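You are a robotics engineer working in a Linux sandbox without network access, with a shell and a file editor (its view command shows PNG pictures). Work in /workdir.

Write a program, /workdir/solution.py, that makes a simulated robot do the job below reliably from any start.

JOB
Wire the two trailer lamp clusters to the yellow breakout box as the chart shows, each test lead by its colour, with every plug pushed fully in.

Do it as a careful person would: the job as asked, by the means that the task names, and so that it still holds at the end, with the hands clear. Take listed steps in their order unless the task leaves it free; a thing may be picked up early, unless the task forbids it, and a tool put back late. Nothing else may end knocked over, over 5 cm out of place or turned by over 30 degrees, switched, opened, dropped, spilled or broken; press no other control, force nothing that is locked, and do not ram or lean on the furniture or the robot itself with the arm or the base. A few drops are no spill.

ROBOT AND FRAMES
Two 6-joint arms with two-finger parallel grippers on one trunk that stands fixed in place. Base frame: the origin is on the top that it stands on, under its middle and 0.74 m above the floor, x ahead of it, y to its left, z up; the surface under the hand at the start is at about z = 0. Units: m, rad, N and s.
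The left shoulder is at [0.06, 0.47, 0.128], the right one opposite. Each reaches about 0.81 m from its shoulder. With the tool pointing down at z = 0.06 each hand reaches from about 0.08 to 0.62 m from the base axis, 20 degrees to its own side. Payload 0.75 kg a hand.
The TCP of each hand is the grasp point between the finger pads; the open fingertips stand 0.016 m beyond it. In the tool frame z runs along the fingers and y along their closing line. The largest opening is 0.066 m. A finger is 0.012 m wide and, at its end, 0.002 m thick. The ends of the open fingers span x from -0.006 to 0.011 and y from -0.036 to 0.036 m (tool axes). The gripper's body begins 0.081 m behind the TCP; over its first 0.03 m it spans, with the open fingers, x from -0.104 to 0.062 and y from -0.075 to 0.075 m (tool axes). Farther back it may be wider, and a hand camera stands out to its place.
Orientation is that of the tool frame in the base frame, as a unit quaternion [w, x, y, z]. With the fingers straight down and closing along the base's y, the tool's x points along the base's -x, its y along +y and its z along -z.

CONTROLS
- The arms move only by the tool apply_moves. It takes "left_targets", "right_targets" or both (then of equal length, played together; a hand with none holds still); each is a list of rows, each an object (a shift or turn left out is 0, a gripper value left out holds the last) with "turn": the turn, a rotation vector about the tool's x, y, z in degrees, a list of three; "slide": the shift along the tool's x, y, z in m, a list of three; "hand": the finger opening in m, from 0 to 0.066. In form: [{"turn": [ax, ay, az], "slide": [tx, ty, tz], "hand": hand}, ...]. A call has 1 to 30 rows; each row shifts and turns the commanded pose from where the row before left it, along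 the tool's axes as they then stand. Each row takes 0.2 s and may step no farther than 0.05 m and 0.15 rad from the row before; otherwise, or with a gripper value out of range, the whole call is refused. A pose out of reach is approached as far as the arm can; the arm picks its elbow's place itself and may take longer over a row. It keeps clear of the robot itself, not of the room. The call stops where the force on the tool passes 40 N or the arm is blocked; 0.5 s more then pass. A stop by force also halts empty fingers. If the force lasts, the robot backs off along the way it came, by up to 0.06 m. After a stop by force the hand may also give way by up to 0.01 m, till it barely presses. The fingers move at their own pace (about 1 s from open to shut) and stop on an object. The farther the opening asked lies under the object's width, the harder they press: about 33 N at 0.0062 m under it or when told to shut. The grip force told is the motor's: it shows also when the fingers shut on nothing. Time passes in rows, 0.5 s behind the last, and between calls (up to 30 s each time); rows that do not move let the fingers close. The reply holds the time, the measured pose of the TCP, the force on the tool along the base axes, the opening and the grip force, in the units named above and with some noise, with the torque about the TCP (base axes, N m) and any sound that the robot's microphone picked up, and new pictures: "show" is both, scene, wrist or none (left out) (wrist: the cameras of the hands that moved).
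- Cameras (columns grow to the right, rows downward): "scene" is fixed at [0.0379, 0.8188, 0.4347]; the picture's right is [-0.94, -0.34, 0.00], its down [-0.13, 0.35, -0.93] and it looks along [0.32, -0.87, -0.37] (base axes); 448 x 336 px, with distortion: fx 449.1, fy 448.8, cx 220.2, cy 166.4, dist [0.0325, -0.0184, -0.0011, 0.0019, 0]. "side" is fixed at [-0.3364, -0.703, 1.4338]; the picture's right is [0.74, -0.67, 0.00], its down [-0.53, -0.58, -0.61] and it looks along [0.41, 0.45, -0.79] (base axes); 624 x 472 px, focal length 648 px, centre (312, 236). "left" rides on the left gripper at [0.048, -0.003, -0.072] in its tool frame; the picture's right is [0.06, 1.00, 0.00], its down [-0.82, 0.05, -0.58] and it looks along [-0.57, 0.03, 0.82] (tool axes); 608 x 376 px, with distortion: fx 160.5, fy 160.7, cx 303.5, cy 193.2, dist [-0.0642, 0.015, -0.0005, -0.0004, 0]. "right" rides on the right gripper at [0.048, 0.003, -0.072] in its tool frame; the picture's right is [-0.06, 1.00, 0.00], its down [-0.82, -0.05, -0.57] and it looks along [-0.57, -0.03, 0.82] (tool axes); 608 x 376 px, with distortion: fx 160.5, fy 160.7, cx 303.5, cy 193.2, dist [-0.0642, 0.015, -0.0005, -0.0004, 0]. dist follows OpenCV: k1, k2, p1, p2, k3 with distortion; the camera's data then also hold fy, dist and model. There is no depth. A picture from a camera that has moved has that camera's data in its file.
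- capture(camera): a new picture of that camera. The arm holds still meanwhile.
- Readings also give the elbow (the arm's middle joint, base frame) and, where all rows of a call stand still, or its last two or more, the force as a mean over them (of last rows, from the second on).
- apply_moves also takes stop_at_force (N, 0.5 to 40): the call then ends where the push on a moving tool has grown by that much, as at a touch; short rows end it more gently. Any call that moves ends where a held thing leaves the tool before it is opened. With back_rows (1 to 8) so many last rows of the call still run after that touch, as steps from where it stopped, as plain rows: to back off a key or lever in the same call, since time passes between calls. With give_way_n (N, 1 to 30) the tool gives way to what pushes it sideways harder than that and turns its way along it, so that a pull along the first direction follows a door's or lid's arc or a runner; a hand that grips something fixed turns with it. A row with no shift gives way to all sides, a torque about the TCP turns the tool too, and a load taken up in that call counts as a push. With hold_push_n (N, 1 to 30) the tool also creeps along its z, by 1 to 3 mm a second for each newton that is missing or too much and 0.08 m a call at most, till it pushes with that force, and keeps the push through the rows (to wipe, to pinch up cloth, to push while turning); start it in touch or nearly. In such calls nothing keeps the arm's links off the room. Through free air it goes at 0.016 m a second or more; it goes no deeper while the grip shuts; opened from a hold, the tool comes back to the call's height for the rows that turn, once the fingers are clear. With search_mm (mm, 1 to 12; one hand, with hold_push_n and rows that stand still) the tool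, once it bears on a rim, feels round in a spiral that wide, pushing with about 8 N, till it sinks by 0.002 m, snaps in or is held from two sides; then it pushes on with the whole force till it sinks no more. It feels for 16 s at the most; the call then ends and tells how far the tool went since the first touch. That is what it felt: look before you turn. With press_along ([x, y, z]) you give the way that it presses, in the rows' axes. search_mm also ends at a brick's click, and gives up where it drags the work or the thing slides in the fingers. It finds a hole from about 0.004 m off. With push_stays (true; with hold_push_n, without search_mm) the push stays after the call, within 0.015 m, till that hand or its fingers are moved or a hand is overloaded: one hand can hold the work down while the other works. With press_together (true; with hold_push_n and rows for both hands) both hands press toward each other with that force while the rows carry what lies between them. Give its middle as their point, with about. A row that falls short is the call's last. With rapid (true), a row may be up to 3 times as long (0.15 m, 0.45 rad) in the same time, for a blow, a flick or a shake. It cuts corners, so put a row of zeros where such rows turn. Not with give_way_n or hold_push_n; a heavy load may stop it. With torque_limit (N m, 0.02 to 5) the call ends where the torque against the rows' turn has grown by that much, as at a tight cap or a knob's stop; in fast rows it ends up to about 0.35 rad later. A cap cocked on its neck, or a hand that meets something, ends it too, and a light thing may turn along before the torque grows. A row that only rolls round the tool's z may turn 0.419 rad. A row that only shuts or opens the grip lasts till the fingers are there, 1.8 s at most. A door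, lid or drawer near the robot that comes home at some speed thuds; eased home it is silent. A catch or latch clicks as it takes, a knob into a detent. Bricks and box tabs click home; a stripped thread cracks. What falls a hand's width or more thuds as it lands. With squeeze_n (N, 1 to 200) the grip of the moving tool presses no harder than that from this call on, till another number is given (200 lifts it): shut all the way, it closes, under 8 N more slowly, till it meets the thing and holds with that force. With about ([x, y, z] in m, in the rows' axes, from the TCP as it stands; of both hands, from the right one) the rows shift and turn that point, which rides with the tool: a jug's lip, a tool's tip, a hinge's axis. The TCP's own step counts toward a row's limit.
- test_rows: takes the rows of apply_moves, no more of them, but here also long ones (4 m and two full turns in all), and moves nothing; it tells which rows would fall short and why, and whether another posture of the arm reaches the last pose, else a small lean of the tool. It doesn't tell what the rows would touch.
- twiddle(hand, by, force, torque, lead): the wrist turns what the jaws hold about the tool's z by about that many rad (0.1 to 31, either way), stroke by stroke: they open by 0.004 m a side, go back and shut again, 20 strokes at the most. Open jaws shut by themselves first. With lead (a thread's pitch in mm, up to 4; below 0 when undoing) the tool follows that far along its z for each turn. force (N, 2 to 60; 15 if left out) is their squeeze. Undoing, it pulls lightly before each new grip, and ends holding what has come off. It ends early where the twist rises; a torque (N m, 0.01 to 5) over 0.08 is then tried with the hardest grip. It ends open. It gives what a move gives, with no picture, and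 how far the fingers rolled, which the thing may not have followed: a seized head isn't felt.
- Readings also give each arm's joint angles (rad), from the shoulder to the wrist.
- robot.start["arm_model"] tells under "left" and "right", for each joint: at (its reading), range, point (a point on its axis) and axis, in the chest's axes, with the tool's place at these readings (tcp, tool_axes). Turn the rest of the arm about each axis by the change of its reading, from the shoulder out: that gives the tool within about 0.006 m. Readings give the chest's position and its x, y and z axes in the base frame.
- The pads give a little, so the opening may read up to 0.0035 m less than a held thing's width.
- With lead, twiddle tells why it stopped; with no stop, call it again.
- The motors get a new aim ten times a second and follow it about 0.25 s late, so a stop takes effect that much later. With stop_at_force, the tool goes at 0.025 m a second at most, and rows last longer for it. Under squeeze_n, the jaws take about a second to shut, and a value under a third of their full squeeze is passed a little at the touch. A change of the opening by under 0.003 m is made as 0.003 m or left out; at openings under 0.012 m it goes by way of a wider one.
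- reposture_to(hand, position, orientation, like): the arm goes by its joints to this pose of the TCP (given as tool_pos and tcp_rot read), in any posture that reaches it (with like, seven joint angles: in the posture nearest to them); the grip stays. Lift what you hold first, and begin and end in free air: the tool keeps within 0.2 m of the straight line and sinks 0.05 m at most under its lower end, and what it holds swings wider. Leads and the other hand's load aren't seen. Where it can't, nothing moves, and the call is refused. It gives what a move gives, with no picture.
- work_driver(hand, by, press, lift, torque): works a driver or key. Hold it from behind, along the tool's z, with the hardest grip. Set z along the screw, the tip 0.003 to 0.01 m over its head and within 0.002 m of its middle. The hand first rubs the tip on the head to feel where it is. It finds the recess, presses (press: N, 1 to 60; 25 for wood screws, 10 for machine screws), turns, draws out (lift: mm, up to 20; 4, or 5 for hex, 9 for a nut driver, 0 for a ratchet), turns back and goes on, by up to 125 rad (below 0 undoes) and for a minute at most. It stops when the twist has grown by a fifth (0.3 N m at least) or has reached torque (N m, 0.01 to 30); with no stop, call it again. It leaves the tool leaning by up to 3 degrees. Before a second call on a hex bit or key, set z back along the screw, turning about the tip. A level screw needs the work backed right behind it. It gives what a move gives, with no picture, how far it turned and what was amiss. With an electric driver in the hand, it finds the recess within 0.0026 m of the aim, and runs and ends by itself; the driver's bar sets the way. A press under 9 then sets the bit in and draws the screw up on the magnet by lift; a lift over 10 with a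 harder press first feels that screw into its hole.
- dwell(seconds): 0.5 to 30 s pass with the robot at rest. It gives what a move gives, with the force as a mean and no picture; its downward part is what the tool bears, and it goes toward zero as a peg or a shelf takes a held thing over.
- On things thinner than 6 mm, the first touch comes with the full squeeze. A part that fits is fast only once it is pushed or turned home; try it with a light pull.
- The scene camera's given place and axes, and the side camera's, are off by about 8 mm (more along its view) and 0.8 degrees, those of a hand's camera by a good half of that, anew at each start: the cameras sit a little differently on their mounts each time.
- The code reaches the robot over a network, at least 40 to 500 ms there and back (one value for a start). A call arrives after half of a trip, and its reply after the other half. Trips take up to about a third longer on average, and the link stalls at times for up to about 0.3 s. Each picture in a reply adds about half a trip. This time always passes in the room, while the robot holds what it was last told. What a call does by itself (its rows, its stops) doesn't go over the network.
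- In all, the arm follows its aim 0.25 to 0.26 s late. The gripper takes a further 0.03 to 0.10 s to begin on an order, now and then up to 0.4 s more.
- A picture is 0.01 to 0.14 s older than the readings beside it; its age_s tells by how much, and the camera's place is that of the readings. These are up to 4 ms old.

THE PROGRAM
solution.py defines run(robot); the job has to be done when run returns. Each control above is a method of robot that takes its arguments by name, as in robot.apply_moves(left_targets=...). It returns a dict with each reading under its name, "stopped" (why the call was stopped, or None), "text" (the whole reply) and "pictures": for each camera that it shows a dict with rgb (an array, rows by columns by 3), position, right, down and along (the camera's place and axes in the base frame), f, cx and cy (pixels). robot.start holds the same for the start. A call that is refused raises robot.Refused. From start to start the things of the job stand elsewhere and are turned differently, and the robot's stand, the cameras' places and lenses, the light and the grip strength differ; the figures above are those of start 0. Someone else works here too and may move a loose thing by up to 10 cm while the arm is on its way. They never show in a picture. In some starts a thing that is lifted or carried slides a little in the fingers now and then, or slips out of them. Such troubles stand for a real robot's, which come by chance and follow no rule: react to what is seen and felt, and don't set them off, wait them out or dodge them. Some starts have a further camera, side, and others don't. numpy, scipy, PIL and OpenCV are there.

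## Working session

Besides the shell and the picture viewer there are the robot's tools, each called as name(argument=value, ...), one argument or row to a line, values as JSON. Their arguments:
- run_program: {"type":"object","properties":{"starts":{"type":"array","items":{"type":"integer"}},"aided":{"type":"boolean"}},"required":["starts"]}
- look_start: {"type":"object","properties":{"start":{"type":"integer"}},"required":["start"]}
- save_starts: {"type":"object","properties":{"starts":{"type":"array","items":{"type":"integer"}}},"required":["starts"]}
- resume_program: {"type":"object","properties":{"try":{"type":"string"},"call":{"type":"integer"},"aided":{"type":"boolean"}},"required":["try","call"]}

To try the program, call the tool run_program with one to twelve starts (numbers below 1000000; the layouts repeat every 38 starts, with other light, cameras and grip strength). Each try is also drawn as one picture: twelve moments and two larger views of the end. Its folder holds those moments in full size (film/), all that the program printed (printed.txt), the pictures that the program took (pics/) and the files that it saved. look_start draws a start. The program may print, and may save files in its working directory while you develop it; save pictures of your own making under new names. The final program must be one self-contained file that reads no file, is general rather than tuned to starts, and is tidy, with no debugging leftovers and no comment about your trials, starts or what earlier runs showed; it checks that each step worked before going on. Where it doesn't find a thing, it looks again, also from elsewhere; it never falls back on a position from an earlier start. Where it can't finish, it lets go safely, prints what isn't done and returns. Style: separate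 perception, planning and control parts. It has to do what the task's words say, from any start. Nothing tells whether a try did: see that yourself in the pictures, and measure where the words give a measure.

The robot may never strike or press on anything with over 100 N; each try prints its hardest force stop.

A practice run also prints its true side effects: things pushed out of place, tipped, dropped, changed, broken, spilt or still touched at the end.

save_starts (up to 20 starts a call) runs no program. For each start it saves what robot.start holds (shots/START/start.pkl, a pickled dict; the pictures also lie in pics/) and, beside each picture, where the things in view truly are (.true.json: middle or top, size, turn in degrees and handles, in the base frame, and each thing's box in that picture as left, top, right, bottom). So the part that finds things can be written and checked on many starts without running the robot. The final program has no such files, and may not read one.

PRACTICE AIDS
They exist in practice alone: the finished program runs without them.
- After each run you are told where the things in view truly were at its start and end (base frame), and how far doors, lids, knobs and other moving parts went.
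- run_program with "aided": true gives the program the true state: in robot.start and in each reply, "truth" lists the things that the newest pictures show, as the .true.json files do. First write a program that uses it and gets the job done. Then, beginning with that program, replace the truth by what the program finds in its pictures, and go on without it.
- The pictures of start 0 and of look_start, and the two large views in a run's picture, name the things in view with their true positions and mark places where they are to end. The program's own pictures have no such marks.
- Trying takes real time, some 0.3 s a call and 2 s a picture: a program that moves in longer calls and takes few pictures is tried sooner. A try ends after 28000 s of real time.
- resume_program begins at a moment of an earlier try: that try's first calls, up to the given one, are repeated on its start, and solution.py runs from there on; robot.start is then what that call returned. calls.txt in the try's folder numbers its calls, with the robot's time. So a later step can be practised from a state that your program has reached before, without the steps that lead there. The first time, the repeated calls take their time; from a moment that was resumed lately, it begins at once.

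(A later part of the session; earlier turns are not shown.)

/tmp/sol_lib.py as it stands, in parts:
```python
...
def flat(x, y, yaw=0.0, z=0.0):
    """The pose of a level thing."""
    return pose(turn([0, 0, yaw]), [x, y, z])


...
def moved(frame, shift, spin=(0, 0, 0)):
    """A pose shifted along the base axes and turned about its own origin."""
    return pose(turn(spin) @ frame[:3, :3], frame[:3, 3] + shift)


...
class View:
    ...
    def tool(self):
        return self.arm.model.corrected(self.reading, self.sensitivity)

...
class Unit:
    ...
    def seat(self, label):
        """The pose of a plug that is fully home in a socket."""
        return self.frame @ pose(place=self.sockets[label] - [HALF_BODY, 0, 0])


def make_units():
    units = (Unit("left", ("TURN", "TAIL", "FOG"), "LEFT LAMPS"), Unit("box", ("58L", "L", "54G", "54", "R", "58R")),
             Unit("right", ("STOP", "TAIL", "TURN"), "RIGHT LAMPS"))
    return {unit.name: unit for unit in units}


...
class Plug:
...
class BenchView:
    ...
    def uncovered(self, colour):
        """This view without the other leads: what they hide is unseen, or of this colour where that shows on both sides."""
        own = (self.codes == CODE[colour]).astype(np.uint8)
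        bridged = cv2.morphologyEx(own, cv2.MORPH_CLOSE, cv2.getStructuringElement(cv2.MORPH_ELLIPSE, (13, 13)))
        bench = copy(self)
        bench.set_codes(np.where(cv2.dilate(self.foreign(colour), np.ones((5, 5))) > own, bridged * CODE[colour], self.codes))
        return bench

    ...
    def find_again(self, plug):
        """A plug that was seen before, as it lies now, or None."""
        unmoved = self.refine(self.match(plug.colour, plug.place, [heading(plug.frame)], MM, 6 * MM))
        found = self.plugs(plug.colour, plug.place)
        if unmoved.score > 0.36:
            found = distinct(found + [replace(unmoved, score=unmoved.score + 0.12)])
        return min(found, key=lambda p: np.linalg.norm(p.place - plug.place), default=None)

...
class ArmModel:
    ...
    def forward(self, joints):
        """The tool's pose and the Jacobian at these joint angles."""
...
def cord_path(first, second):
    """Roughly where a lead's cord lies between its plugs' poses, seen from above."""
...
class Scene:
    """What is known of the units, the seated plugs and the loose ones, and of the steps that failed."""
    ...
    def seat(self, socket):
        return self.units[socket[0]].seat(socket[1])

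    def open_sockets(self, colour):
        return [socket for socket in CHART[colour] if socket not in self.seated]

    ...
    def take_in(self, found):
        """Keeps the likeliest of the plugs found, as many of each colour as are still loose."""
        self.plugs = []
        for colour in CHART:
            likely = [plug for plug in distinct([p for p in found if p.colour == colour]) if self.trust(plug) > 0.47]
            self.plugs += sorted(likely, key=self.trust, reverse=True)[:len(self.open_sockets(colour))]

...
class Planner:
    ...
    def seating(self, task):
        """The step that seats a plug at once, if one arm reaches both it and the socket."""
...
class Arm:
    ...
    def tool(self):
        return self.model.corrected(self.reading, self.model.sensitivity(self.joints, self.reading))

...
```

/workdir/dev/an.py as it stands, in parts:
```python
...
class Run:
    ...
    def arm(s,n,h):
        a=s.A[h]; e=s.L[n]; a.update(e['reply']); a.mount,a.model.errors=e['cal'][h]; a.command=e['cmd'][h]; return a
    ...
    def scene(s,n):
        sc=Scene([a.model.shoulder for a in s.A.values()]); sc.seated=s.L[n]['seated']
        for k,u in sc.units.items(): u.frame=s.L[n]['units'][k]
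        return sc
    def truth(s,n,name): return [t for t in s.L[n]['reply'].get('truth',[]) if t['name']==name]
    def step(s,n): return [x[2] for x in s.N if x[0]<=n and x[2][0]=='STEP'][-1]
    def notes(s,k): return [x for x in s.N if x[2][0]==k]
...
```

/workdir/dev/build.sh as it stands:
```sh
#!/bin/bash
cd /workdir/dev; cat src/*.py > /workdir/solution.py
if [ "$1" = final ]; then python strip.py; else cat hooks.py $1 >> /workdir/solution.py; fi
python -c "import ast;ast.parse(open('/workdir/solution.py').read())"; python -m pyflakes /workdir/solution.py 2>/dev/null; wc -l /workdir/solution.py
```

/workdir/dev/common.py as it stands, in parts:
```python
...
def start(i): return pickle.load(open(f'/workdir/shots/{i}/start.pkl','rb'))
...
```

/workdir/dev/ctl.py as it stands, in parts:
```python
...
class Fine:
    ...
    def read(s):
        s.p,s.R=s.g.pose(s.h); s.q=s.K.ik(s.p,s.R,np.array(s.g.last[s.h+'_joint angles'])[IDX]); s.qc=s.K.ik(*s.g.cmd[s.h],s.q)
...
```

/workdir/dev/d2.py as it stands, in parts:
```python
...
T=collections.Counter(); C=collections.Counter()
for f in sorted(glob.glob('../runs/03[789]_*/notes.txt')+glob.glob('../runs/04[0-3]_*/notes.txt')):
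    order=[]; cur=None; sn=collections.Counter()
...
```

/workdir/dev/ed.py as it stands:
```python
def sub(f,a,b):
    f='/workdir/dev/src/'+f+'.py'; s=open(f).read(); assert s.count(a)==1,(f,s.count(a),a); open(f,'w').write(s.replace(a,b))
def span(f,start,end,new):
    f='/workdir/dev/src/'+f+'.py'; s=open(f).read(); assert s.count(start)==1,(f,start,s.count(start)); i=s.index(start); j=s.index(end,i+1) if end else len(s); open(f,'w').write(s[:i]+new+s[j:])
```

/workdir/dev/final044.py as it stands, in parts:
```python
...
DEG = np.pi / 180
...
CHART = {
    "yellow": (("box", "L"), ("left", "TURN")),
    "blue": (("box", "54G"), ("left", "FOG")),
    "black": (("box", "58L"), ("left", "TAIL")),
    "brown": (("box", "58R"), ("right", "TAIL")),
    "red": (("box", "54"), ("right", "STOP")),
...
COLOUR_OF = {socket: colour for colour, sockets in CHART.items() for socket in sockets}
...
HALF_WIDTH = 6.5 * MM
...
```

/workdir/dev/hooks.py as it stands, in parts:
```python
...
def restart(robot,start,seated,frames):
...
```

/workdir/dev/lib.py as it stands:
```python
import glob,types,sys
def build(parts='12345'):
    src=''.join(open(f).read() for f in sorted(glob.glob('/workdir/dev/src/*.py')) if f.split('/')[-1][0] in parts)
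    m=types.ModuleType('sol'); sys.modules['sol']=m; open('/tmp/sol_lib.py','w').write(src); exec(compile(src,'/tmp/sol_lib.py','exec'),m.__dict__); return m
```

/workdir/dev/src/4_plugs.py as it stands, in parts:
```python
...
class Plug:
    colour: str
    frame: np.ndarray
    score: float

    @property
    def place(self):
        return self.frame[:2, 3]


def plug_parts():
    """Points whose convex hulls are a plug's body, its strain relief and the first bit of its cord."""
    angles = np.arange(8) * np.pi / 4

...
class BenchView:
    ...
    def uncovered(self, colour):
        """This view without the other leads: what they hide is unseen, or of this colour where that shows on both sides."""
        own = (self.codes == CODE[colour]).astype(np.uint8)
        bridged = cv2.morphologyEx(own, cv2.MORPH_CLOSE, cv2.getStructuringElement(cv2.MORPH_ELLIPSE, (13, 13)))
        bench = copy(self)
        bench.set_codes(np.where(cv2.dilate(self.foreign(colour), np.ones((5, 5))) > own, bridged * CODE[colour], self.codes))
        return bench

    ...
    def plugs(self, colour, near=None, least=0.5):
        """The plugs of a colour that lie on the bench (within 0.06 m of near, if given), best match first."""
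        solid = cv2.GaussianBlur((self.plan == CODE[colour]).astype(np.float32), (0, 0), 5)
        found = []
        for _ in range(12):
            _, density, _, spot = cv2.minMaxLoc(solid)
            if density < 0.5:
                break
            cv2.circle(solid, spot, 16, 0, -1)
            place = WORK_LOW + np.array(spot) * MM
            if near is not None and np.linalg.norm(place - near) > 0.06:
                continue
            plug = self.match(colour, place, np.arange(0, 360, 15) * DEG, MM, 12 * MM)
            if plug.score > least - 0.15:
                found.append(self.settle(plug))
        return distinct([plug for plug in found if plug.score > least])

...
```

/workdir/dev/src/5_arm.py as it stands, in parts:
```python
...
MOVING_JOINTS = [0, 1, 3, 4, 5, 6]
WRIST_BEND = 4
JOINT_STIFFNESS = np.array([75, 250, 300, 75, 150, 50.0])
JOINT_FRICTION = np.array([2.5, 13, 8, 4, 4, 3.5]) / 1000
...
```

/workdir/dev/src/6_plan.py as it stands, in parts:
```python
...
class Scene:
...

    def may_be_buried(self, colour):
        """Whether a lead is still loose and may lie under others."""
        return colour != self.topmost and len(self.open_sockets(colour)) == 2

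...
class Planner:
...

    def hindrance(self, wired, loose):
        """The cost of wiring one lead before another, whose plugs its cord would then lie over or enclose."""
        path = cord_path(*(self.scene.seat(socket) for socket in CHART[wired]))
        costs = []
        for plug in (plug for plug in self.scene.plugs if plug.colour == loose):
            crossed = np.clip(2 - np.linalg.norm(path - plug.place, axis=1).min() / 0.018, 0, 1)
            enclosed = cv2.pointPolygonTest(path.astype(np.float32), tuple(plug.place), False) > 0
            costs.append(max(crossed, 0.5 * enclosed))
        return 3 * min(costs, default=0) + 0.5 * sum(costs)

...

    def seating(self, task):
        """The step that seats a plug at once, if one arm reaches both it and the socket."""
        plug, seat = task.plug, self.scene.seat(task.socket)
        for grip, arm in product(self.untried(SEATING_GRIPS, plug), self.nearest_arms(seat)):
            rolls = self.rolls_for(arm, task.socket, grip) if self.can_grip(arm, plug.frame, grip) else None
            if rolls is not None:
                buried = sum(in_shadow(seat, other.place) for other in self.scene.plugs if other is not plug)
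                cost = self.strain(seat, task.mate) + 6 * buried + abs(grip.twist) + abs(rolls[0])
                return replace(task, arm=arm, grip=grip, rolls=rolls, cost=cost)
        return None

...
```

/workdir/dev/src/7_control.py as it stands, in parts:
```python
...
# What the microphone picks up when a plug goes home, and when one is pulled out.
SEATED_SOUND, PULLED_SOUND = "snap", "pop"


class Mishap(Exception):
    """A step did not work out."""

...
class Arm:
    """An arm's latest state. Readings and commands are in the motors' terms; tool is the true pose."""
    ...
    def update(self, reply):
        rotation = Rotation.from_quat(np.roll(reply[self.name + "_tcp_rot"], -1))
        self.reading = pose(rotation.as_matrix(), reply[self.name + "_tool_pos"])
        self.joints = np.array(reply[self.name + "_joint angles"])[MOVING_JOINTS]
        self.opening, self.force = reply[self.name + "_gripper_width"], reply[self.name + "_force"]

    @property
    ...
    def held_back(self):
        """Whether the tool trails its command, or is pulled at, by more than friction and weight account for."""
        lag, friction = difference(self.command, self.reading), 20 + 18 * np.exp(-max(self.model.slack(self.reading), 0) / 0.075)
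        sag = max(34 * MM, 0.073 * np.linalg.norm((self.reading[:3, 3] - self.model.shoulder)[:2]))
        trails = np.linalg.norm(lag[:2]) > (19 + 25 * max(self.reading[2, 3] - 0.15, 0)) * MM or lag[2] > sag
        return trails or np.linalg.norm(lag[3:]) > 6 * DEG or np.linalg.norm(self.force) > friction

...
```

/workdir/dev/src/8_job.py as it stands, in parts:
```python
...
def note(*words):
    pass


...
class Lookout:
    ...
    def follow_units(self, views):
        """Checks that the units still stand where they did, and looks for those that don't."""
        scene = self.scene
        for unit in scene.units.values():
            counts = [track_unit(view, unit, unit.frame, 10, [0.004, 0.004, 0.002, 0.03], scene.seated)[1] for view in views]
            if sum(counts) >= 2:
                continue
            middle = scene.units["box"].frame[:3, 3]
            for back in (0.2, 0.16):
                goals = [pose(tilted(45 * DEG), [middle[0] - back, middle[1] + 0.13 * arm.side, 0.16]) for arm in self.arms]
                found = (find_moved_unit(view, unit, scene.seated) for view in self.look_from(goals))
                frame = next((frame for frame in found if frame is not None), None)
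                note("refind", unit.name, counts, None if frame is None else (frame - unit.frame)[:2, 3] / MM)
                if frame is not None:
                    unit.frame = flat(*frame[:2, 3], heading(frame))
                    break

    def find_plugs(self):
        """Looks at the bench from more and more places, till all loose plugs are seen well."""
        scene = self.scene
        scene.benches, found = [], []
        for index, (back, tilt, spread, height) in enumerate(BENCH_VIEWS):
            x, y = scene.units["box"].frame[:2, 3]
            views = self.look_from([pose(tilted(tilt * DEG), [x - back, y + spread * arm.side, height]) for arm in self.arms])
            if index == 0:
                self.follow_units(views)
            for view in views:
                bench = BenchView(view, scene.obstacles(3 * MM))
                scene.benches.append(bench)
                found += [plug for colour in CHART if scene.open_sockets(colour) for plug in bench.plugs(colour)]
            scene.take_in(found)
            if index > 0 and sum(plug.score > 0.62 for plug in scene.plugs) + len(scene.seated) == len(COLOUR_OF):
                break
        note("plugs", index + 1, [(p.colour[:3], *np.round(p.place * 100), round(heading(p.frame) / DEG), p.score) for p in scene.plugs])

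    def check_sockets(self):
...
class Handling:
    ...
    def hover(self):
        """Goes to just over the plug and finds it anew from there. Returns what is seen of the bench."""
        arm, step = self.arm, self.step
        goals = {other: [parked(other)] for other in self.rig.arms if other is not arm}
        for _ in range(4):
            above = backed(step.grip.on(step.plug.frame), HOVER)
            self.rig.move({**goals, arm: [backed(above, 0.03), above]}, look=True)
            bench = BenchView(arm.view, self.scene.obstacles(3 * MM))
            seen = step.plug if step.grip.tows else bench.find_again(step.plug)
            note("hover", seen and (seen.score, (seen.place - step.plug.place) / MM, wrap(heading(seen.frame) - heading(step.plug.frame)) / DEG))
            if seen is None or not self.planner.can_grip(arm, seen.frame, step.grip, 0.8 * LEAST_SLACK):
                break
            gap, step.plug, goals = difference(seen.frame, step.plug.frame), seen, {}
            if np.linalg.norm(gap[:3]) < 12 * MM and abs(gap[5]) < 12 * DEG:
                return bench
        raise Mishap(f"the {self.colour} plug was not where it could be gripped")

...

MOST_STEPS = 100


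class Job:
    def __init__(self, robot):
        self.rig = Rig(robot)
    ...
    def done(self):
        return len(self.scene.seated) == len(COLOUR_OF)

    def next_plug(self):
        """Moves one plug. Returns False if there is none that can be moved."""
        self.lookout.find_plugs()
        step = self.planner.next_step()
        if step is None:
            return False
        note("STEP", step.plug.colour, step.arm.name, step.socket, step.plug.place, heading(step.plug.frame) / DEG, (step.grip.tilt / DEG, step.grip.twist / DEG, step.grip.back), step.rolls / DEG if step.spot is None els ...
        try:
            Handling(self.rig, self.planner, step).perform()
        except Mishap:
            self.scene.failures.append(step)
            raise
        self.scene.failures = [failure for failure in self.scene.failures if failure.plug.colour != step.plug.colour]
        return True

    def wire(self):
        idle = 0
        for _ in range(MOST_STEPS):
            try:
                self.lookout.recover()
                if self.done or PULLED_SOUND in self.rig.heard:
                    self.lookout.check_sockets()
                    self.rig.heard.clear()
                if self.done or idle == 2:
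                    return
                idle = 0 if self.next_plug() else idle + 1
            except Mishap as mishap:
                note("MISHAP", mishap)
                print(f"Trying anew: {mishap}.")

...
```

```bash
cd /workdir/dev; cat > e.py <<'EOF'
from ed import *
sub('4_plugs','np.ones((5, 5))) > own','np.ones((7, 7))) > own')
sub('4_plugs','for _ in range(12):','for _ in range(24):')
span('6_plan','    def hindrance(self','    def seating(','''    def wired_path(self, colour):
        return cord_path(*(self.scene.seat(socket) for socket in CHART[colour])).astype(np.float32)

    def hindrance(self, wired, loose):
        """The cost of wiring one lead before another, whose plugs its cord would then lie over or enclose."""
        path, costs = self.wired_path(wired), []
        for plug in self.scene.plugs_of(loose):
            crossed = np.clip(2 - np.linalg.norm(path - plug.place, axis=1).min() / 0.018, 0, 1)
            enclosed = cv2.pointPolygonTest(path, tuple(plug.place), False) > 0
            costs.append(max(crossed, 0.5 * enclosed))
        return 3 * min(costs, default=0) + 0.5 * sum(costs)

    def cover(self, wired, loose):
        """How surely the cord of a wired lead lies over some part of a loose one."""
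        path, plugs = self.wired_path(wired), self.scene.plugs_of(loose)
        points = [plug.place for plug in plugs] + list(cord_path(plugs[0].frame, plugs[1].frame) if len(plugs) == 2 else [])
        depth = max((cv2.pointPolygonTest(path, tuple(point), True) for point in points), default=-1)
        return np.clip(0.5 + depth / 0.05, 0, 1)

    def head_starts(self):
        """For each lead that is not begun, the cost of taking it next rather than following the best order.

        A lead comes out easily from under one wired cord, but tends to catch under two."""
        colours = [colour for colour in CHART if len(self.scene.open_sockets(colour)) == 2]
        begun = tuple(colour for colour in CHART if colour not in colours)
        hindrances = {pair: self.hindrance(*pair) for pair in permutations(colours, 2)}
        covers = {pair: self.cover(*pair) for pair in product(CHART, colours)}

        def cost(order):
            burial = sum(covers[a, loose] * covers[b, loose] for a, b, loose in combinations(begun + order, 3) if loose in order)
            return 12 * burial + sum(hindrances[pair] for pair in combinations(order, 2))

        totals = {order: cost(order) for order in permutations(colours)}
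        return {colour: min(total for order, total in totals.items() if order[0] == colour) - min(totals.values()) for colour in colours}

''')
sub('6_plan','''    def may_be_buried(self''','''    def plugs_of(self, colour):
        return [plug for plug in self.plugs if plug.colour == colour]

    def may_be_buried(self''')
sub('6_plan','''        scene = self.scene
        plugs = [plug for plug in scene.plugs if plug.colour == colour]
''','''        scene, plugs = self.scene, self.scene.plugs_of(colour)
''')
sub('5_arm','WRIST_BEND = 4\n','SHOULDER_LIFT, WRIST_BEND = 1, 4\n')
sub('7_control','''reply[self.name + "_gripper_width"], reply[self.name + "_force"]
''','''(reply[self.name + key] for key in ("_gripper_width", "_force", "_torque"))
''')
sub('7_control','self.opening, self.force =','self.opening, self.force, self.torque =')
sub('7_control','''    @property
    def held_back(self):''','''    @property
    def load(self):
        """The downward pull on the tool as the shoulder feels it, which tells it more steadily than the other joints."""
        motion = self.model.forward(self.joints)[1][:, SHOULDER_LIFT]
        return motion @ np.r_[self.force, self.torque] / max(-motion[2], 0.2)

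    @property
    def held_back(self):''')
sub('7_control','np.linalg.norm(self.force) > friction','np.linalg.norm(self.force) > friction or self.load > MOST_LOAD')
sub('7_control','''"snap", "pop"
''','''"snap", "pop"

# More than the shoulder's friction, and less than it feels when a cord tips a lamp cluster.
MOST_LOAD = 12
''')
sub('8_job','''    def find_plugs(self):
        """Looks at the bench from more and more places, till all loose plugs are seen well."""''','''    def find_plugs(self, aside):
        """Looks at the bench from more and more places, till all loose plugs are seen well. Failing that, looks under the cords."""''')
sub('8_job','''            x, y = scene.units["box"].frame[:2, 3]
            views''','''            x, y = scene.units["box"].frame[:2, 3] + [0, aside]
            views''')
sub('8_job','''                break
        note("plugs"''','''                break
        missing = [colour for colour in CHART if scene.open_sockets(colour) and not scene.plugs_of(colour)]
        scene.take_in(found + [plug for colour, bench in product(missing, scene.benches) for plug in bench.uncovered(colour).plugs(colour)])
        if missing:  # note
            note("MISSING", missing)  # note
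        note("plugs"''')
sub('8_job','else bench.find_again(step.plug)','else bench.find_again(step.plug) or bench.uncovered(self.colour).find_again(step.plug)')
sub('8_job','''MOST_STEPS = 100
''','''MOST_STEPS = 100

# How far to the left the views of the bench are shifted, each time that no plug is found that can be moved.
LOOKS_ASIDE = (0.0, 0.05, -0.05, 0.025, -0.025)
''')
sub('8_job','''    def next_plug(self):''','''    def next_plug(self, aside):''')
sub('8_job','self.lookout.find_plugs()','self.lookout.find_plugs(aside)')
sub('8_job','idle == 2:','idle == len(LOOKS_ASIDE):')
sub('8_job','self.next_plug() else','self.next_plug(LOOKS_ASIDE[idle]) else')
EOF
python e.py; cat strip.py; cat > d9.py <<'EOF'
from an import *
S=lib.build('12345678'); from sol import *
st=start(0); arms=[Arm(st,h) for h in('left','right')]
print([(t['name'],t.get('centre'),t.get('yaw'),t.get('size')) for t in truth(0) if 'plug' in t['name'] or 'box' in t['name'] or 'lamp' in t['name']])
print([(u.name,u.low,u.high) for u in make_units().values()])
EOF
python d9.py; grep -h -m2 -E "calibrated|plugs" ../runs/04[0-3]_start{38,39,71}/notes.txt
```

```text
import re
s=open('/workdir/solution.py').read()
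s=s.replace('def note(*words):\n    pass\n\n\n','')
s=''.join(l for l in s.splitlines(True) if not re.match(r'\s*note\(',l) and not l.rstrip().endswith('# note'))
open('/workdir/solution.py','w').write(s.rstrip()+'\n')
[('yellow plug', [0.369, 0.127, 0.007], -98.0, [0.013, 0.013, 0.052]), ('yellow plug', [0.351, 0.086, 0.007], -97.0, [0.013, 0.013, 0.052]), ('blue plug', [0.38, -0.084, 0.007], -95.0, [0.013, 0.013, 0.052]), ('blue plug', [0.375, -0.134, 0.007], -95.0, [0.013, 0.013, 0.052]), ('black plug', [0.403, 0.349, 0.007], -87.0, [0.013, 0.013, 0.052]), ('black plug', [0.405, 0.299, 0.007], -87.0, [0.013, 0.013, 0.052]), ('brown plug', [0.341, 0.246, 0.007], -87.0, [0.013, 0.013, 0.052]), ('brown plug', [0.319, 0.197, 0.007], -94.0, [0.013, 0.013, 0.052]), ('red plug', [0.369, -0.18, 0.007], -93.0, [0.013, 0.013, 0.052]), ('red plug', [0.366, -0.23, 0.007], -93.0, [0.013, 0.013, 0.052])]
[('left', array([-0. , -0.1,  0. ]), array([0.1, 0.1, 0.1])), ('box', array([ 0. , -0.1,  0. ]), array([0.1, 0.1, 0.1])), ('right', array([-0. , -0.1,  0. ]), array([0.1, 0.1, 0.1]))]
18 t45 calibrated 208 197 ((0.462,0.261,-0.305),(0.443,0.0532,1.09),(0.465,-0.151,-3.53))
20 t57 plugs 2 ((yel,36,13,-6,0.812),(yel,35,9,-6,0.804),(blu,38,-8,-5,0.887),(blu,37,-13,-5,0.842),(bla,40,30,5,0.736),(bla,39,35,5,0.681),(bro,31,20,-3,0.844),(bro,33,25,3,0.826),(red,36,-22,-2,0.774),(red,37,-18,-4,0.746),(gre,34,-1,-32,0.847),(gre,36,3,-30,0.821))
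14 t47 calibrated 224 216 ((0.454,0.258,1.57),(0.454,0.0496,-0.00293),(0.457,-0.16,2.9))
16 t60 plugs 2 ((yel,34,13,17,0.815),(yel,36,8,16,0.804),(blu,31,-6,-13,0.811),(blu,32,-1,-10,0.805),(bla,32,30,-14,0.733),(bla,31,25,-13,0.729),(bro,40,18,5,0.826),(bro,39,23,5,0.783),(red,37,-20,-20,0.795),(red,36,-25,-22,0.762),(gre,39,-5,-8,0.829),(gre,40,0,-9,0.811))
14 t45 calibrated 212 201 ((0.471,0.253,5.8),(0.447,0.0499,-0.34),(0.455,-0.152,-2.69))
16 t57 plugs 2 ((yel,35,8,14,0.813),(yel,33,13,16,0.806),(blu,36,-7,27,0.832),(blu,38,-11,26,0.794),(bla,37,26,-26,0.813),(bla,39,31,-25,0.81),(bro,40,17,-5,0.822),(bro,40,22,-5,0.82),(red,28,-21,0,0.758),(red,28,-16,1,0.753),(gre,34,-2,5,0.858),(gre,34,3,5,0.838))
```

```bash
cd /workdir/dev; cat > d9.py <<'EOF'
from an import *
S=lib.build('12345678'); from sol import *
import re,time
st=start(0); arms=[Arm(st,h) for h in('left','right')]
full={c[:3]:c for c in CHART}; done=set()
for f in sorted(glob.glob('../runs/03[789]_*/notes.txt')+glob.glob('../runs/04[0-3]_*/notes.txt')):
    k=int(f.split('start')[1].split('/')[0])%38
    L=open(f).read().splitlines(); c=[l for l in L if ' calibrated ' in l]; p=[l for l in L if ' plugs ' in l]
    if k in done or not c or not p: continue
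    done.add(k)
    U=eval(c[0].split()[-1]); P=eval(re.sub(r'([a-z]{3}),',r'"\1",',p[0].split()[-1]))
    sc=Scene([a.model.shoulder for a in arms]); pl=Planner(sc,arms)
    for u,x in zip(sc.units.values(),U): u.frame=flat(x[0],x[1],x[2]*DEG)
    sc.plugs=[Plug(full[q[0]],flat(q[1]/100,q[2]/100,q[3]*DEG,HALF_WIDTH),q[4]) for q in P]
    out=[];order=[]; t=time.time()
    for i in range(6):
        h=pl.head_starts(); c=min(h,key=h.get)
        if i==0: h0={a[:3]:int(round(b)) for a,b in h.items()}; dt=time.time()-t
        out.append('%s %.1f'%(c[:3],sum(pl.cover(w,c) for w in order))); order.append(c); sc.seated|=set(CHART[c]); sc.plugs=[q for q in sc.plugs if q.colour!=c]
    print(k,len(P),' '.join(out),str(h0).replace("'",''),'%.2f'%dt)
EOF
python d9.py
```

```text
12 12 bro 0.0 bla 0.0 yel 0.1 blu 1.0 gre 0.9 red 0.0 {yel: 3, blu: 3, bla: 0, bro: 0, red: 6, gre: 5} 0.07
13 12 bro 0.0 bla 0.0 yel 0.2 blu 1.0 gre 0.1 red 0.6 {yel: 3, blu: 1, bla: 2, bro: 0, red: 5, gre: 3} 0.07
15 12 bro 0.0 bla 0.0 yel 0.0 blu 1.0 gre 0.3 red 0.8 {yel: 4, blu: 2, bla: 2, bro: 0, red: 6, gre: 4} 0.06
16 12 bro 0.0 bla 0.0 yel 0.8 blu 1.0 gre 0.2 red 0.5 {yel: 3, blu: 3, bla: 2, bro: 0, red: 5, gre: 5} 0.07
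17 12 bro 0.0 bla 0.0 yel 0.2 blu 1.0 gre 0.4 red 0.8 {yel: 2, blu: 1, bla: 2, bro: 0, red: 3, gre: 3} 0.06
18 12 blu 0.0 gre 0.0 red 0.0 bro 0.4 yel 1.0 bla 0.5 {yel: 5, blu: 0, bla: 6, bro: 4, red: 3, gre: 2} 0.07
19 12 bro 0.0 bla 0.0 yel 0.1 blu 1.0 gre 0.2 red 0.0 {yel: 4, blu: 3, bla: 2, bro: 0, red: 7, gre: 5} 0.07
22 12 bro 0.0 yel 0.0 blu 1.0 bla 0.2 gre 0.4 red 0.0 {yel: 2, blu: 2, bla: 2, bro: 0, red: 6, gre: 4} 0.06
23 12 bro 0.0 yel 0.0 blu 1.0 bla 0.7 gre 0.0 red 0.0 {yel: 2, blu: 2, bla: 2, bro: 0, red: 6, gre: 6} 0.07
24 12 blu 0.0 gre 0.0 red 1.0 bro 0.8 yel 1.0 bla 0.3 {yel: 3, blu: 0, bla: 3, bro: 1, red: 3, gre: 2} 0.07
29 12 bro 0.0 bla 0.0 yel 0.2 blu 1.0 gre 0.2 red 0.3 {yel: 5, blu: 4, bla: 2, bro: 0, red: 8, gre: 6} 0.07
3 12 bro 0.0 bla 0.0 yel 0.3 blu 1.0 gre 0.0 red 0.5 {yel: 4, blu: 4, bla: 2, bro: 0, red: 9, gre: 6} 0.11
30 12 blu 0.0 red 0.0 gre 1.0 bro 1.0 yel 1.0 bla 0.5 {yel: 5, blu: 0, bla: 5, bro: 3, red: 3, gre: 2} 0.10
31 12 bro 0.0 bla 0.0 yel 0.3 blu 0.5 gre 0.2 red 0.4 {yel: 4, blu: 5, bla: 2, bro: 0, red: 11, gre: 2} 0.10
35 12 bro 0.0 yel 0.0 blu 1.0 bla 0.5 gre 0.7 red 0.0 {yel: 2, blu: 3, bla: 2, bro: 0, red: 7, gre: 5} 0.10
36 12 blu 0.0 red 0.0 gre 1.0 bro 1.0 bla 1.0 yel 1.1 {yel: 7, blu: 0, bla: 3, bro: 1, red: 2, gre: 3} 0.10
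37 12 bro 0.0 bla 0.0 yel 0.0 blu 1.0 gre 0.2 red 0.6 {yel: 2, blu: 2, bla: 2, bro: 0, red: 6, gre: 4} 0.11
2 12 blu 0.0 red 0.0 gre 1.0 bro 1.0 bla 0.0 yel 1.0 {yel: 6, blu: 0, bla: 5, bro: 3, red: 2, gre: 3} 0.10
7 12 bro 0.0 yel 0.0 blu 1.0 bla 0.4 gre 0.4 red 0.6 {yel: 2, blu: 2, bla: 2, bro: 0, red: 6, gre: 4} 0.09
10 12 blu 0.0 gre 0.0 red 0.2 bro 0.6 yel 1.0 bla 0.1 {yel: 3, blu: 0, bla: 3, bro: 1, red: 2, gre: 2} 0.09
14 12 blu 0.0 gre 0.0 bro 0.7 yel 1.0 bla 0.2 red 0.0 {yel: 2, blu: 0, bla: 2, bro: 0, red: 2, gre: 2} 0.10
20 12 bro 0.0 bla 0.0 yel 0.4 blu 1.0 gre 0.3 red 0.1 {yel: 3, blu: 1, bla: 2, bro: 0, red: 6, gre: 3} 0.08
26 12 bro 0.0 yel 0.0 blu 1.0 bla 0.3 gre 0.4 red 0.3 {yel: 2, blu: 0, bla: 2, bro: 0, red: 4, gre: 2} 0.07
0 12 bro 0.0 yel 0.0 blu 1.0 bla 0.6 gre 0.1 red 0.6 {yel: 3, blu: 0, bla: 2, bro: 0, red: 4, gre: 2} 0.07
1 12 bro 0.0 bla 0.0 yel 0.3 blu 0.7 gre 0.8 red 0.6 {yel: 4, blu: 6, bla: 2, bro: 0, red: 9, gre: 8} 0.07
4 12 blu 0.0 red 0.0 gre 1.0 bro 0.6 yel 1.0 bla 0.5 {yel: 6, blu: 0, bla: 6, bro: 4, red: 2, gre: 2} 0.06
5 12 bro 0.0 yel 0.0 blu 1.0 bla 0.0 gre 0.6 red 0.1 {yel: 2, blu: 0, bla: 3, bro: 0, red: 4, gre: 2} 0.07
6 12 bro 0.0 yel 0.0 blu 0.9 bla 0.0 gre 0.2 red 0.6 {yel: 2, blu: 1, bla: 2, bro: 0, red: 7, gre: 3} 0.07
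8 12 blu 0.0 red 0.0 gre 1.0 bro 0.9 yel 1.0 bla 0.0 {yel: 11, blu: 0, bla: 17, bro: 15, red: 1, gre: 2} 0.06
9 12 bro 0.0 bla 0.0 yel 0.7 blu 1.0 gre 0.2 red 0.3 {yel: 2, blu: 2, bla: 2, bro: 0, red: 5, gre: 3} 0.06
11 12 bro 0.0 bla 0.0 yel 0.5 blu 1.0 gre 0.4 red 0.7 {yel: 5, blu: 4, bla: 2, bro: 0, red: 9, gre: 7} 0.06
21 12 bro 0.0 yel 0.0 blu 1.0 bla 0.0 gre 0.1 red 0.1 {yel: 2, blu: 1, bla: 3, bro: 0, red: 4, gre: 3} 0.07
25 12 bro 0.0 yel 0.0 blu 0.0 bla 0.2 gre 0.0 red 0.0 {yel: 2, blu: 3, bla: 2, bro: 0, red: 5, gre: 0} 0.07
27 12 bro 0.0 bla 0.0 yel 0.0 blu 1.0 gre 0.3 red 0.4 {yel: 2, blu: 2, bla: 2, bro: 0, red: 6, gre: 4} 0.07
28 12 bro 0.0 bla 0.0 yel 0.3 blu 1.0 gre 0.9 red 0.3 {yel: 2, blu: 2, bla: 2, bro: 0, red: 6, gre: 4} 0.07
32 12 blu 0.0 gre 0.0 red 0.1 bro 0.6 yel 1.0 bla 0.1 {yel: 3, blu: 0, bla: 3, bro: 1, red: 4, gre: 2} 0.07
33 12 bro 0.0 bla 0.0 yel 0.3 blu 1.0 gre 0.1 red 0.1 {yel: 5, blu: 5, bla: 2, bro: 0, red: 9, gre: 7} 0.07
34 12 blu 0.0 red 0.0 gre 1.0 bro 0.4 yel 1.0 bla 0.2 {yel: 5, blu: 0, bla: 9, bro: 7, red: 2, gre: 5} 0.07
```

```bash
cd /workdir/dev; cat > e.py <<'EOF'
from ed import *
sub('6_plan','np.clip(0.5 + depth / 0.05, 0, 1)','np.clip(0.75 + depth / 0.04, 0, 1)')
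EOF
python e.py; sed 's/c=min(h,key=h.get)/c=min(h,key=lambda c:h[c]+extra[c])/; s/out=\[\];order=\[\];/out=[];order=[]; extra={c:4.0*(c in("brown","blue"))+np.random.rand() for c in CHART};/' d9.py > d10.py; python d10.py | cut -c1-55 | paste - - ; cat > x_red.py <<'EOF'
MOST_STEPS=8
def _run(robot):
    job=restart(robot,1020,set(COLOUR_OF)-{('right','STOP')},[(0.43,0.353,3),(0.399,0.15,0),(0.402,-0.058,-6)])
    job.wire()
EOF
./build.sh x_red.py
```

```text
12 12 bla 0.0 bro 0.8 yel 0.3 blu 1.0 gre 1.0 red 0.1 {	13 12 gre 0.0 blu 1.0 red 0.8 bro 0.6 yel 1.0 bla 1.0 {
15 12 bla 0.0 bro 1.0 yel 0.0 blu 1.0 gre 0.5 red 1.0 {	16 12 bla 0.0 bro 1.0 yel 1.0 blu 1.0 gre 0.4 red 0.8 {
17 12 gre 0.0 blu 1.0 red 1.0 bro 1.0 yel 1.0 bla 0.2 {	18 12 gre 0.0 blu 1.0 red 0.2 bro 0.7 yel 1.0 bla 0.8 {
19 12 bla 0.0 bro 1.0 yel 0.3 blu 1.0 gre 0.4 red 0.2 {	22 12 bla 0.0 bro 1.0 yel 0.5 blu 1.0 gre 0.6 red 0.0 {
23 12 bla 0.0 bro 1.0 yel 0.9 blu 1.0 gre 0.1 red 0.2 {	24 12 gre 0.0 blu 1.0 red 1.0 bro 1.0 yel 1.0 bla 0.5 {
29 12 bla 0.0 bro 1.0 yel 0.4 blu 1.0 gre 0.4 red 0.5 {	3 12 bla 0.0 bro 1.0 yel 0.5 blu 1.0 gre 0.2 red 0.7 {y
30 12 gre 0.0 blu 1.0 red 1.0 bro 1.0 yel 1.0 bla 0.7 {	31 12 bla 0.0 bro 1.0 yel 0.5 blu 0.7 gre 0.4 red 0.7 {
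35 12 bla 0.0 bro 1.0 yel 0.4 blu 1.0 gre 1.0 red 0.1 {	36 12 red 0.0 blu 1.0 gre 1.0 bro 1.0 bla 1.0 yel 1.3 {
37 12 bla 0.0 bro 1.0 yel 0.1 blu 1.0 gre 0.3 red 0.9 {	2 12 red 0.0 blu 1.0 gre 1.0 bro 1.0 bla 0.0 yel 1.0 {y
7 12 bla 0.0 bro 1.0 yel 0.5 blu 1.0 gre 0.6 red 0.9 {y	10 12 gre 0.0 blu 1.0 red 0.3 bro 0.9 yel 1.0 bla 0.3 {
14 12 yel 0.0 bro 1.0 bla 0.4 blu 1.0 gre 0.4 red 0.1 {	20 12 bla 0.0 bro 1.0 yel 0.6 blu 1.0 gre 0.5 red 0.2 {
26 12 gre 0.0 blu 1.0 red 0.4 bro 0.9 yel 1.0 bla 0.4 {	0 12 gre 0.0 blu 1.0 red 0.9 bro 0.6 yel 1.0 bla 0.9 {y
1 12 bla 0.0 bro 1.0 yel 0.5 blu 0.9 gre 1.0 red 0.9 {y	4 12 gre 0.0 blu 1.0 red 1.0 bro 0.8 yel 1.0 bla 0.8 {y
5 12 yel 0.0 bro 1.0 bla 0.0 blu 1.0 gre 0.9 red 0.3 {y	6 12 yel 0.0 bro 1.0 bla 0.1 blu 1.0 gre 0.4 red 0.8 {y
8 12 red 0.0 blu 1.0 gre 1.0 bro 1.0 yel 1.0 bla 0.0 {y	9 12 yel 0.0 bro 1.0 bla 1.0 blu 1.0 gre 0.5 red 0.5 {y
11 12 bla 0.0 bro 1.0 yel 0.7 blu 1.0 gre 0.6 red 1.2 {	21 12 gre 0.0 blu 1.0 red 0.3 bro 1.0 yel 1.0 bla 0.0 {
25 12 gre 0.0 yel 0.0 bro 1.0 bla 0.4 blu 0.1 red 0.1 {	27 12 bla 0.0 bro 1.0 yel 0.0 blu 1.0 gre 0.5 red 0.6 {
28 12 bla 0.0 bro 1.0 yel 0.5 blu 1.0 gre 1.0 red 0.5 {	32 12 yel 0.0 bro 1.0 bla 0.3 blu 1.0 gre 0.3 red 0.3 {
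33 12 bla 0.0 bro 1.0 yel 0.5 blu 1.0 gre 0.3 red 0.2 {	34 12 red 0.0 blu 1.0 gre 1.0 bro 0.6 yel 1.0 bla 0.3 {
2095 /workdir/solution.py
```

resume_program(
  try="048_start1020",
  call=814,
  aided=true,
)

```text
start 1020: the program ran to its end; ended at 1910 s after 107 calls; force stops 0; side effects: green test lead is still touched; picture: runs/053_start1020/film.png
truly, at the start (base frame, m): yellow test lead middle [0.192, 0.211, 0.003]; yellow plug middle [0.313, 0.221, 0.007], turned -97.0 degrees; yellow plug middle [0.306, 0.171, 0.007], turned -97.0 degrees; blue test lead middle [0.151, -0.007, 0.003]; blue plug middle [0.267, 0.03, 0.007], turned -84.0 degrees; blue plug middle [0.272, -0.02, 0.007], turned -84.0 degrees; black test lead middle [0.246, 0.494, 0.003]; black plug middle [0.355, 0.443, 0.007], turned -127.0 degrees; black plug middle [0.325, 0.403, 0.007], turned -127.0 degrees; brown test lead middle [0.215, 0.31, 0.003]; brown plug middle [0.332, 0.34, 0.007], turned -88.0 degrees; brown plug middle [0.334, 0.29, 0.007], turned -88.0 degrees; red test lead middle [0.115, -0.099, 0.003]; red plug middle [0.229, -0.057, 0.007], turned -82.0 degrees; red plug middle [0.236, -0.107, 0.007], turned -82.0 degrees; green test lead middle [0.237, 0.108, 0.003]
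truly, at the end (base frame, m): yellow test lead middle [0.295, 0.311, 0.017]; yellow plug middle [0.415, 0.398, 0.036], turned -87.0 degrees; yellow plug middle [0.387, 0.201, 0.036], turned -90.0 degrees; blue test lead middle [0.291, 0.249, 0.017]; blue plug middle [0.42, 0.306, 0.036], turned -87.0 degrees; blue plug middle [0.387, 0.167, 0.036], turned -90.0 degrees; black test lead middle [0.289, 0.307, 0.019]; black plug middle [0.418, 0.352, 0.036], turned -87.0 degrees; black plug middle [0.387, 0.235, 0.036], turned -90.0 degrees; brown test lead middle [0.282, 0.008, 0.026]; brown plug middle [0.39, -0.057, 0.036], turned -96.0 degrees; brown plug middle [0.387, 0.065, 0.036], turned -76.0 degrees; red test lead middle [0.287, 0.061, 0.028]; red plug middle [0.394, -0.012, 0.036], turned -95.0 degrees; red plug middle [0.387, 0.133, 0.036], turned -90.0 degrees; green test lead middle [0.322, -0.03, 0.052]
seated 12 steps 1 pushes 2 mishaps 0 calls 107 t 1909.2 cpu 34
```

```bash
cd /workdir/dev; cat ../runs/053_start1020/notes.txt | cut -c1-250; ls ../runs/053_start1020/pics | grep png | tail -22 | tr '\n' ' '; cat pv.py
```

```text
10 t1702 mount left 0.912
10 t1702 mount right 0.868
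18 t1745 calibrated 108 ((0.435,0.35,2.9),(0.403,0.148,-0.289),(0.404,-0.0609,-6.16))
24 t1772 plugs 6 ((red,26,-6,-34,0.5))
24 t1772 STEP red right (right,STOP) (0.262,-0.0585) -34 (30,0,0) (-0,-24) -17.3 0.133 False
25 t1776 hover (0.581,(0.5,0.5),3)
25 t1776 shaft (0.133,0.214,0.227,0.232)
32 t1787 down 0 (0.0955,-0.217,-0.232)
34 t1789 grip 11.8
39 t1796 hold 11.8 None
40 t1799 hold 11.8 None
42 t1802 hold 11.8 (1.62,0.784,1.18)
44 t1806 locate 3 (2.3,-1.58,-1.27) 0.67
48 t1811 near (-1.12,1.29,1.29) (-23.6,2.88,0.535)
54 t1819 aim 2.6 (-2.33,0.0184,-1.22) -2.29
55 t1820 depth 0.422 0
61 t1830 push 0.4 5:1.3 5:1.1 6:1.2 1.2 MISS
67 t1838 hold 11.8 None
68 t1840 hold 11.8 None
70 t1843 hold 11.8 (1.27,0.913,3.31)
72 t1847 locate 1 (-0.813,0.709,-0.385) -0.0576
73 t1849 locate 3 (-2.29,1.32,-0.29) -0.638
77 t1854 near (0.0174,-0.174,0.663) (-23.6,2.66,-0.302)
80 t1858 aim 5 (-5.84,0.754,0.494) -1.62
81 t1859 depth 1.49 0
96 t1888 push 1.5 5:1.6 5:9.0 5:10.2 5:10.8 6:11.1 7:12.0 7:13.6 14.6 SNAP
107 t1909 full left 5
107 t1909 full box 5
107 t1909 full right 0
107 t1909 full left 3
107 t1909 full box 5
107 t1909 full right 2
107 t1909 full left 2
107 t1909 full box 6
107 t1909 full right 3
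107 t1909 full left 0
107 t1909 full box 4
107 t1909 full right 5
899_right.png 901_left.png 901_right.png 915_right.png 916_right.png 918_right.png 920_right.png 924_right.png 943_right.png 944_right.png 946_right.png 948_right.png 949_right.png 953_right.png 981_left.png 981_right.png 982_left.png 982_right.png 983_left.png 983_right.png 984_left.png 984_right.png import sys
from common import *
run=sys.argv[1]; cols=int(sys.argv[2]); o=[]
for n in sys.argv[3:]:
    im=cv2.imread(f'/workdir/runs/{run}/pics/{n[:-1]}_{"left" if n[-1]=="l" else "right"}.png')[::-1,::-1,::-1].copy()
    cv2.putText(im,n,(5,18),0,0.6,(255,0,255),2); o.append(im)
save('a',grid(o,cols))
```

View /workdir/runs/053_start1020/film.png

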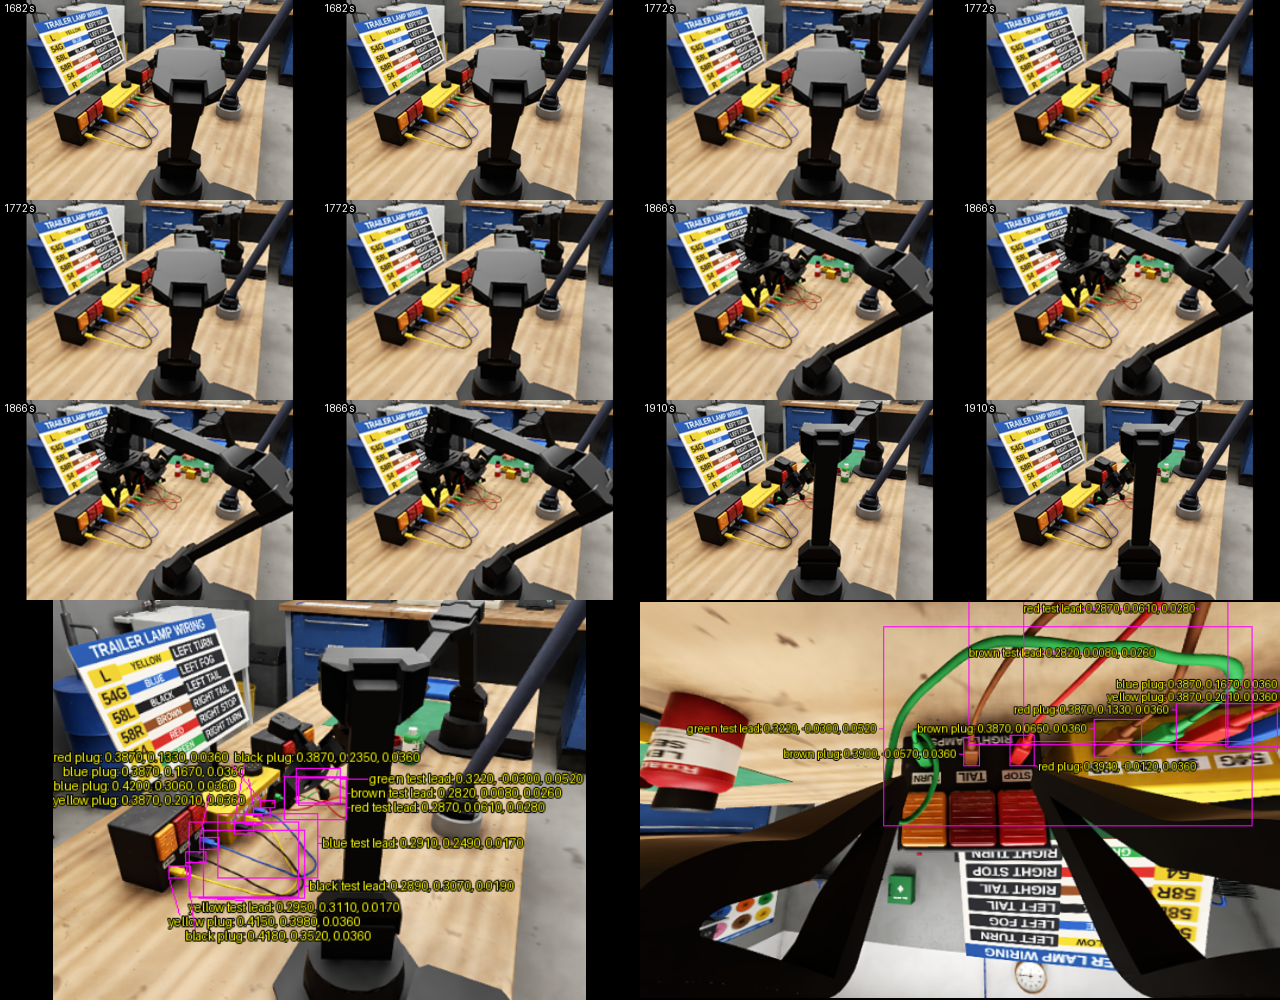

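```bash
cd /workdir/dev; python pv.py 053_start1020 2 901r 918r 953r 981r 982r 984r; cat > d11.py <<'EOF'
from an import *
R=Run('053_start1020')
for n in range(96,108):
    a=R.arm(n,'right'); print(n,a.tool[:3,3]*100,a.tool[:3,2]*10,a.opening,a.force,round(a.load,1))
for h in('left','right'):
    print(h,np.sort([R.arm(n,h).load for n in range(11,108) if R.arm(n,h).tool[2,3]>0.05])[-5:])
EOF
python d11.py
```

```text
96 [39.1 -1.9  5. ] [ 4.8  3.1 -8.2] 0.0118 [2.1, 15.6, -3.0] 1.4
97 [39.1 -1.9  5. ] [ 4.8  3.2 -8.2] 0.0118 [1.7, 4.0, 0.3] -0.3
98 [39.1 -1.9  4.9] [ 4.8  3.2 -8.2] 0.0237 [-0.5, -0.8, -0.8] 0.4
99 [37.6 -3.   7.6] [ 4.8  3.1 -8.2] 0.0237 [6.0, 11.3, -2.8] 1.1
100 [35.7 -4.1 10.6] [ 4.8  3.1 -8.2] 0.0237 [6.9, 11.3, -2.6] 1.5
101 [33.6 -5.4 13.7] [ 4.8  3.1 -8.2] 0.0237 [6.1, 10.8, -0.9] 0.6
102 [31.7 -6.7 16.7] [ 4.8  3.  -8.2] 0.0237 [4.8, 12.7, -0.8] 1.5
103 [29.7 -8.  19.7] [ 4.8  3.  -8.3] 0.0237 [3.9, 9.4, -0.8] 1.8
104 [31.8  6.5 10.4] [ 7.  -0.2 -7.1] 0.0659 [-0.6, -4.9, 2.0] -1.7
105 [31.9 -5.4  9.9] [ 7.  -1.  -7.1] 0.0659 [4.0, 15.3, -2.9] 2.3
106 [31.8  6.3 10.3] [ 7.1 -0.2 -7.1] 0.0659 [-3.0, -19.7, -1.4] 2.0
107 [31.8 -5.3  9.9] [ 6.9 -1.  -7.1] 0.0659 [3.3, 15.6, -2.8] 2.1
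left [2.8 3.  4.  6.  7.1]
right [6.3 6.5 7.  7.2 7.4]
```

View /workdir/view/a.png

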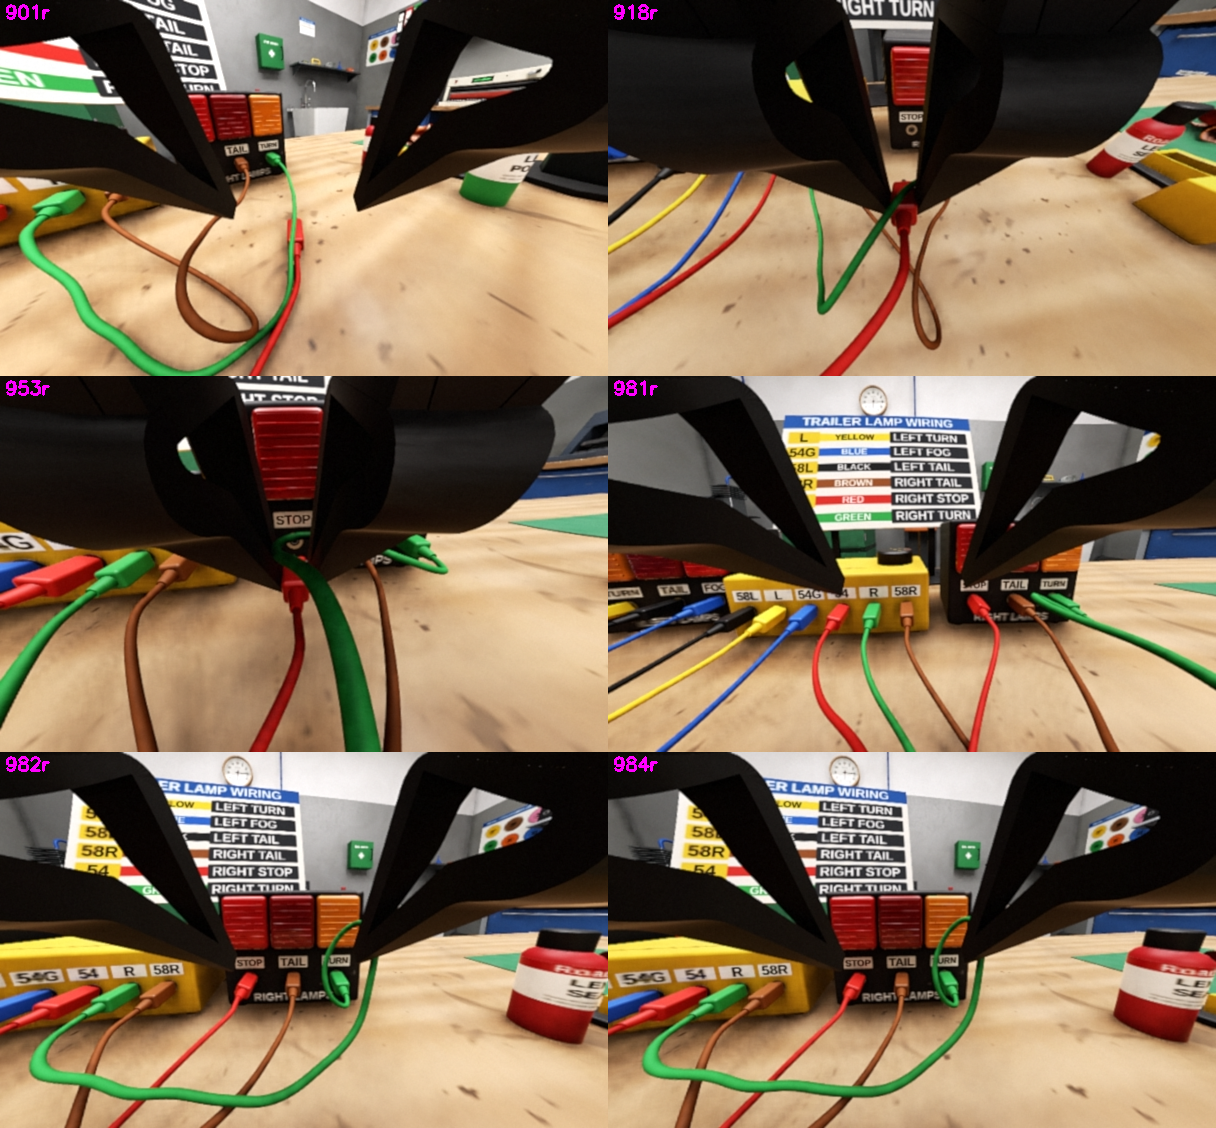

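```bash
cd /workdir/dev; python pv.py 053_start1020 2 981l 982l 983l 983r; cat > d11.py <<'EOF'
from an import *
R=Run('053_start1020')
for n in (24,25,42,77,104,105,106,107): print(n,[(t['centre'],t.get('size'),t.get('foot_top_z')) for t in R.truth(n,'green test lead')])
EOF
python d11.py
```

```text
24 [([0.278, 0.0, 0.018], None, None)]
25 [([0.278, 0.0, 0.018], None, None)]
42 [([0.293, 0.024, 0.051], None, None)]
77 [([0.315, 0.008, 0.041], None, None)]
104 [([0.302, 0.006, 0.048], None, None)]
105 [([0.32, -0.029, 0.051], None, None)]
106 [([0.307, -0.001, 0.049], None, None)]
107 [([0.322, -0.03, 0.052], None, None)]
```

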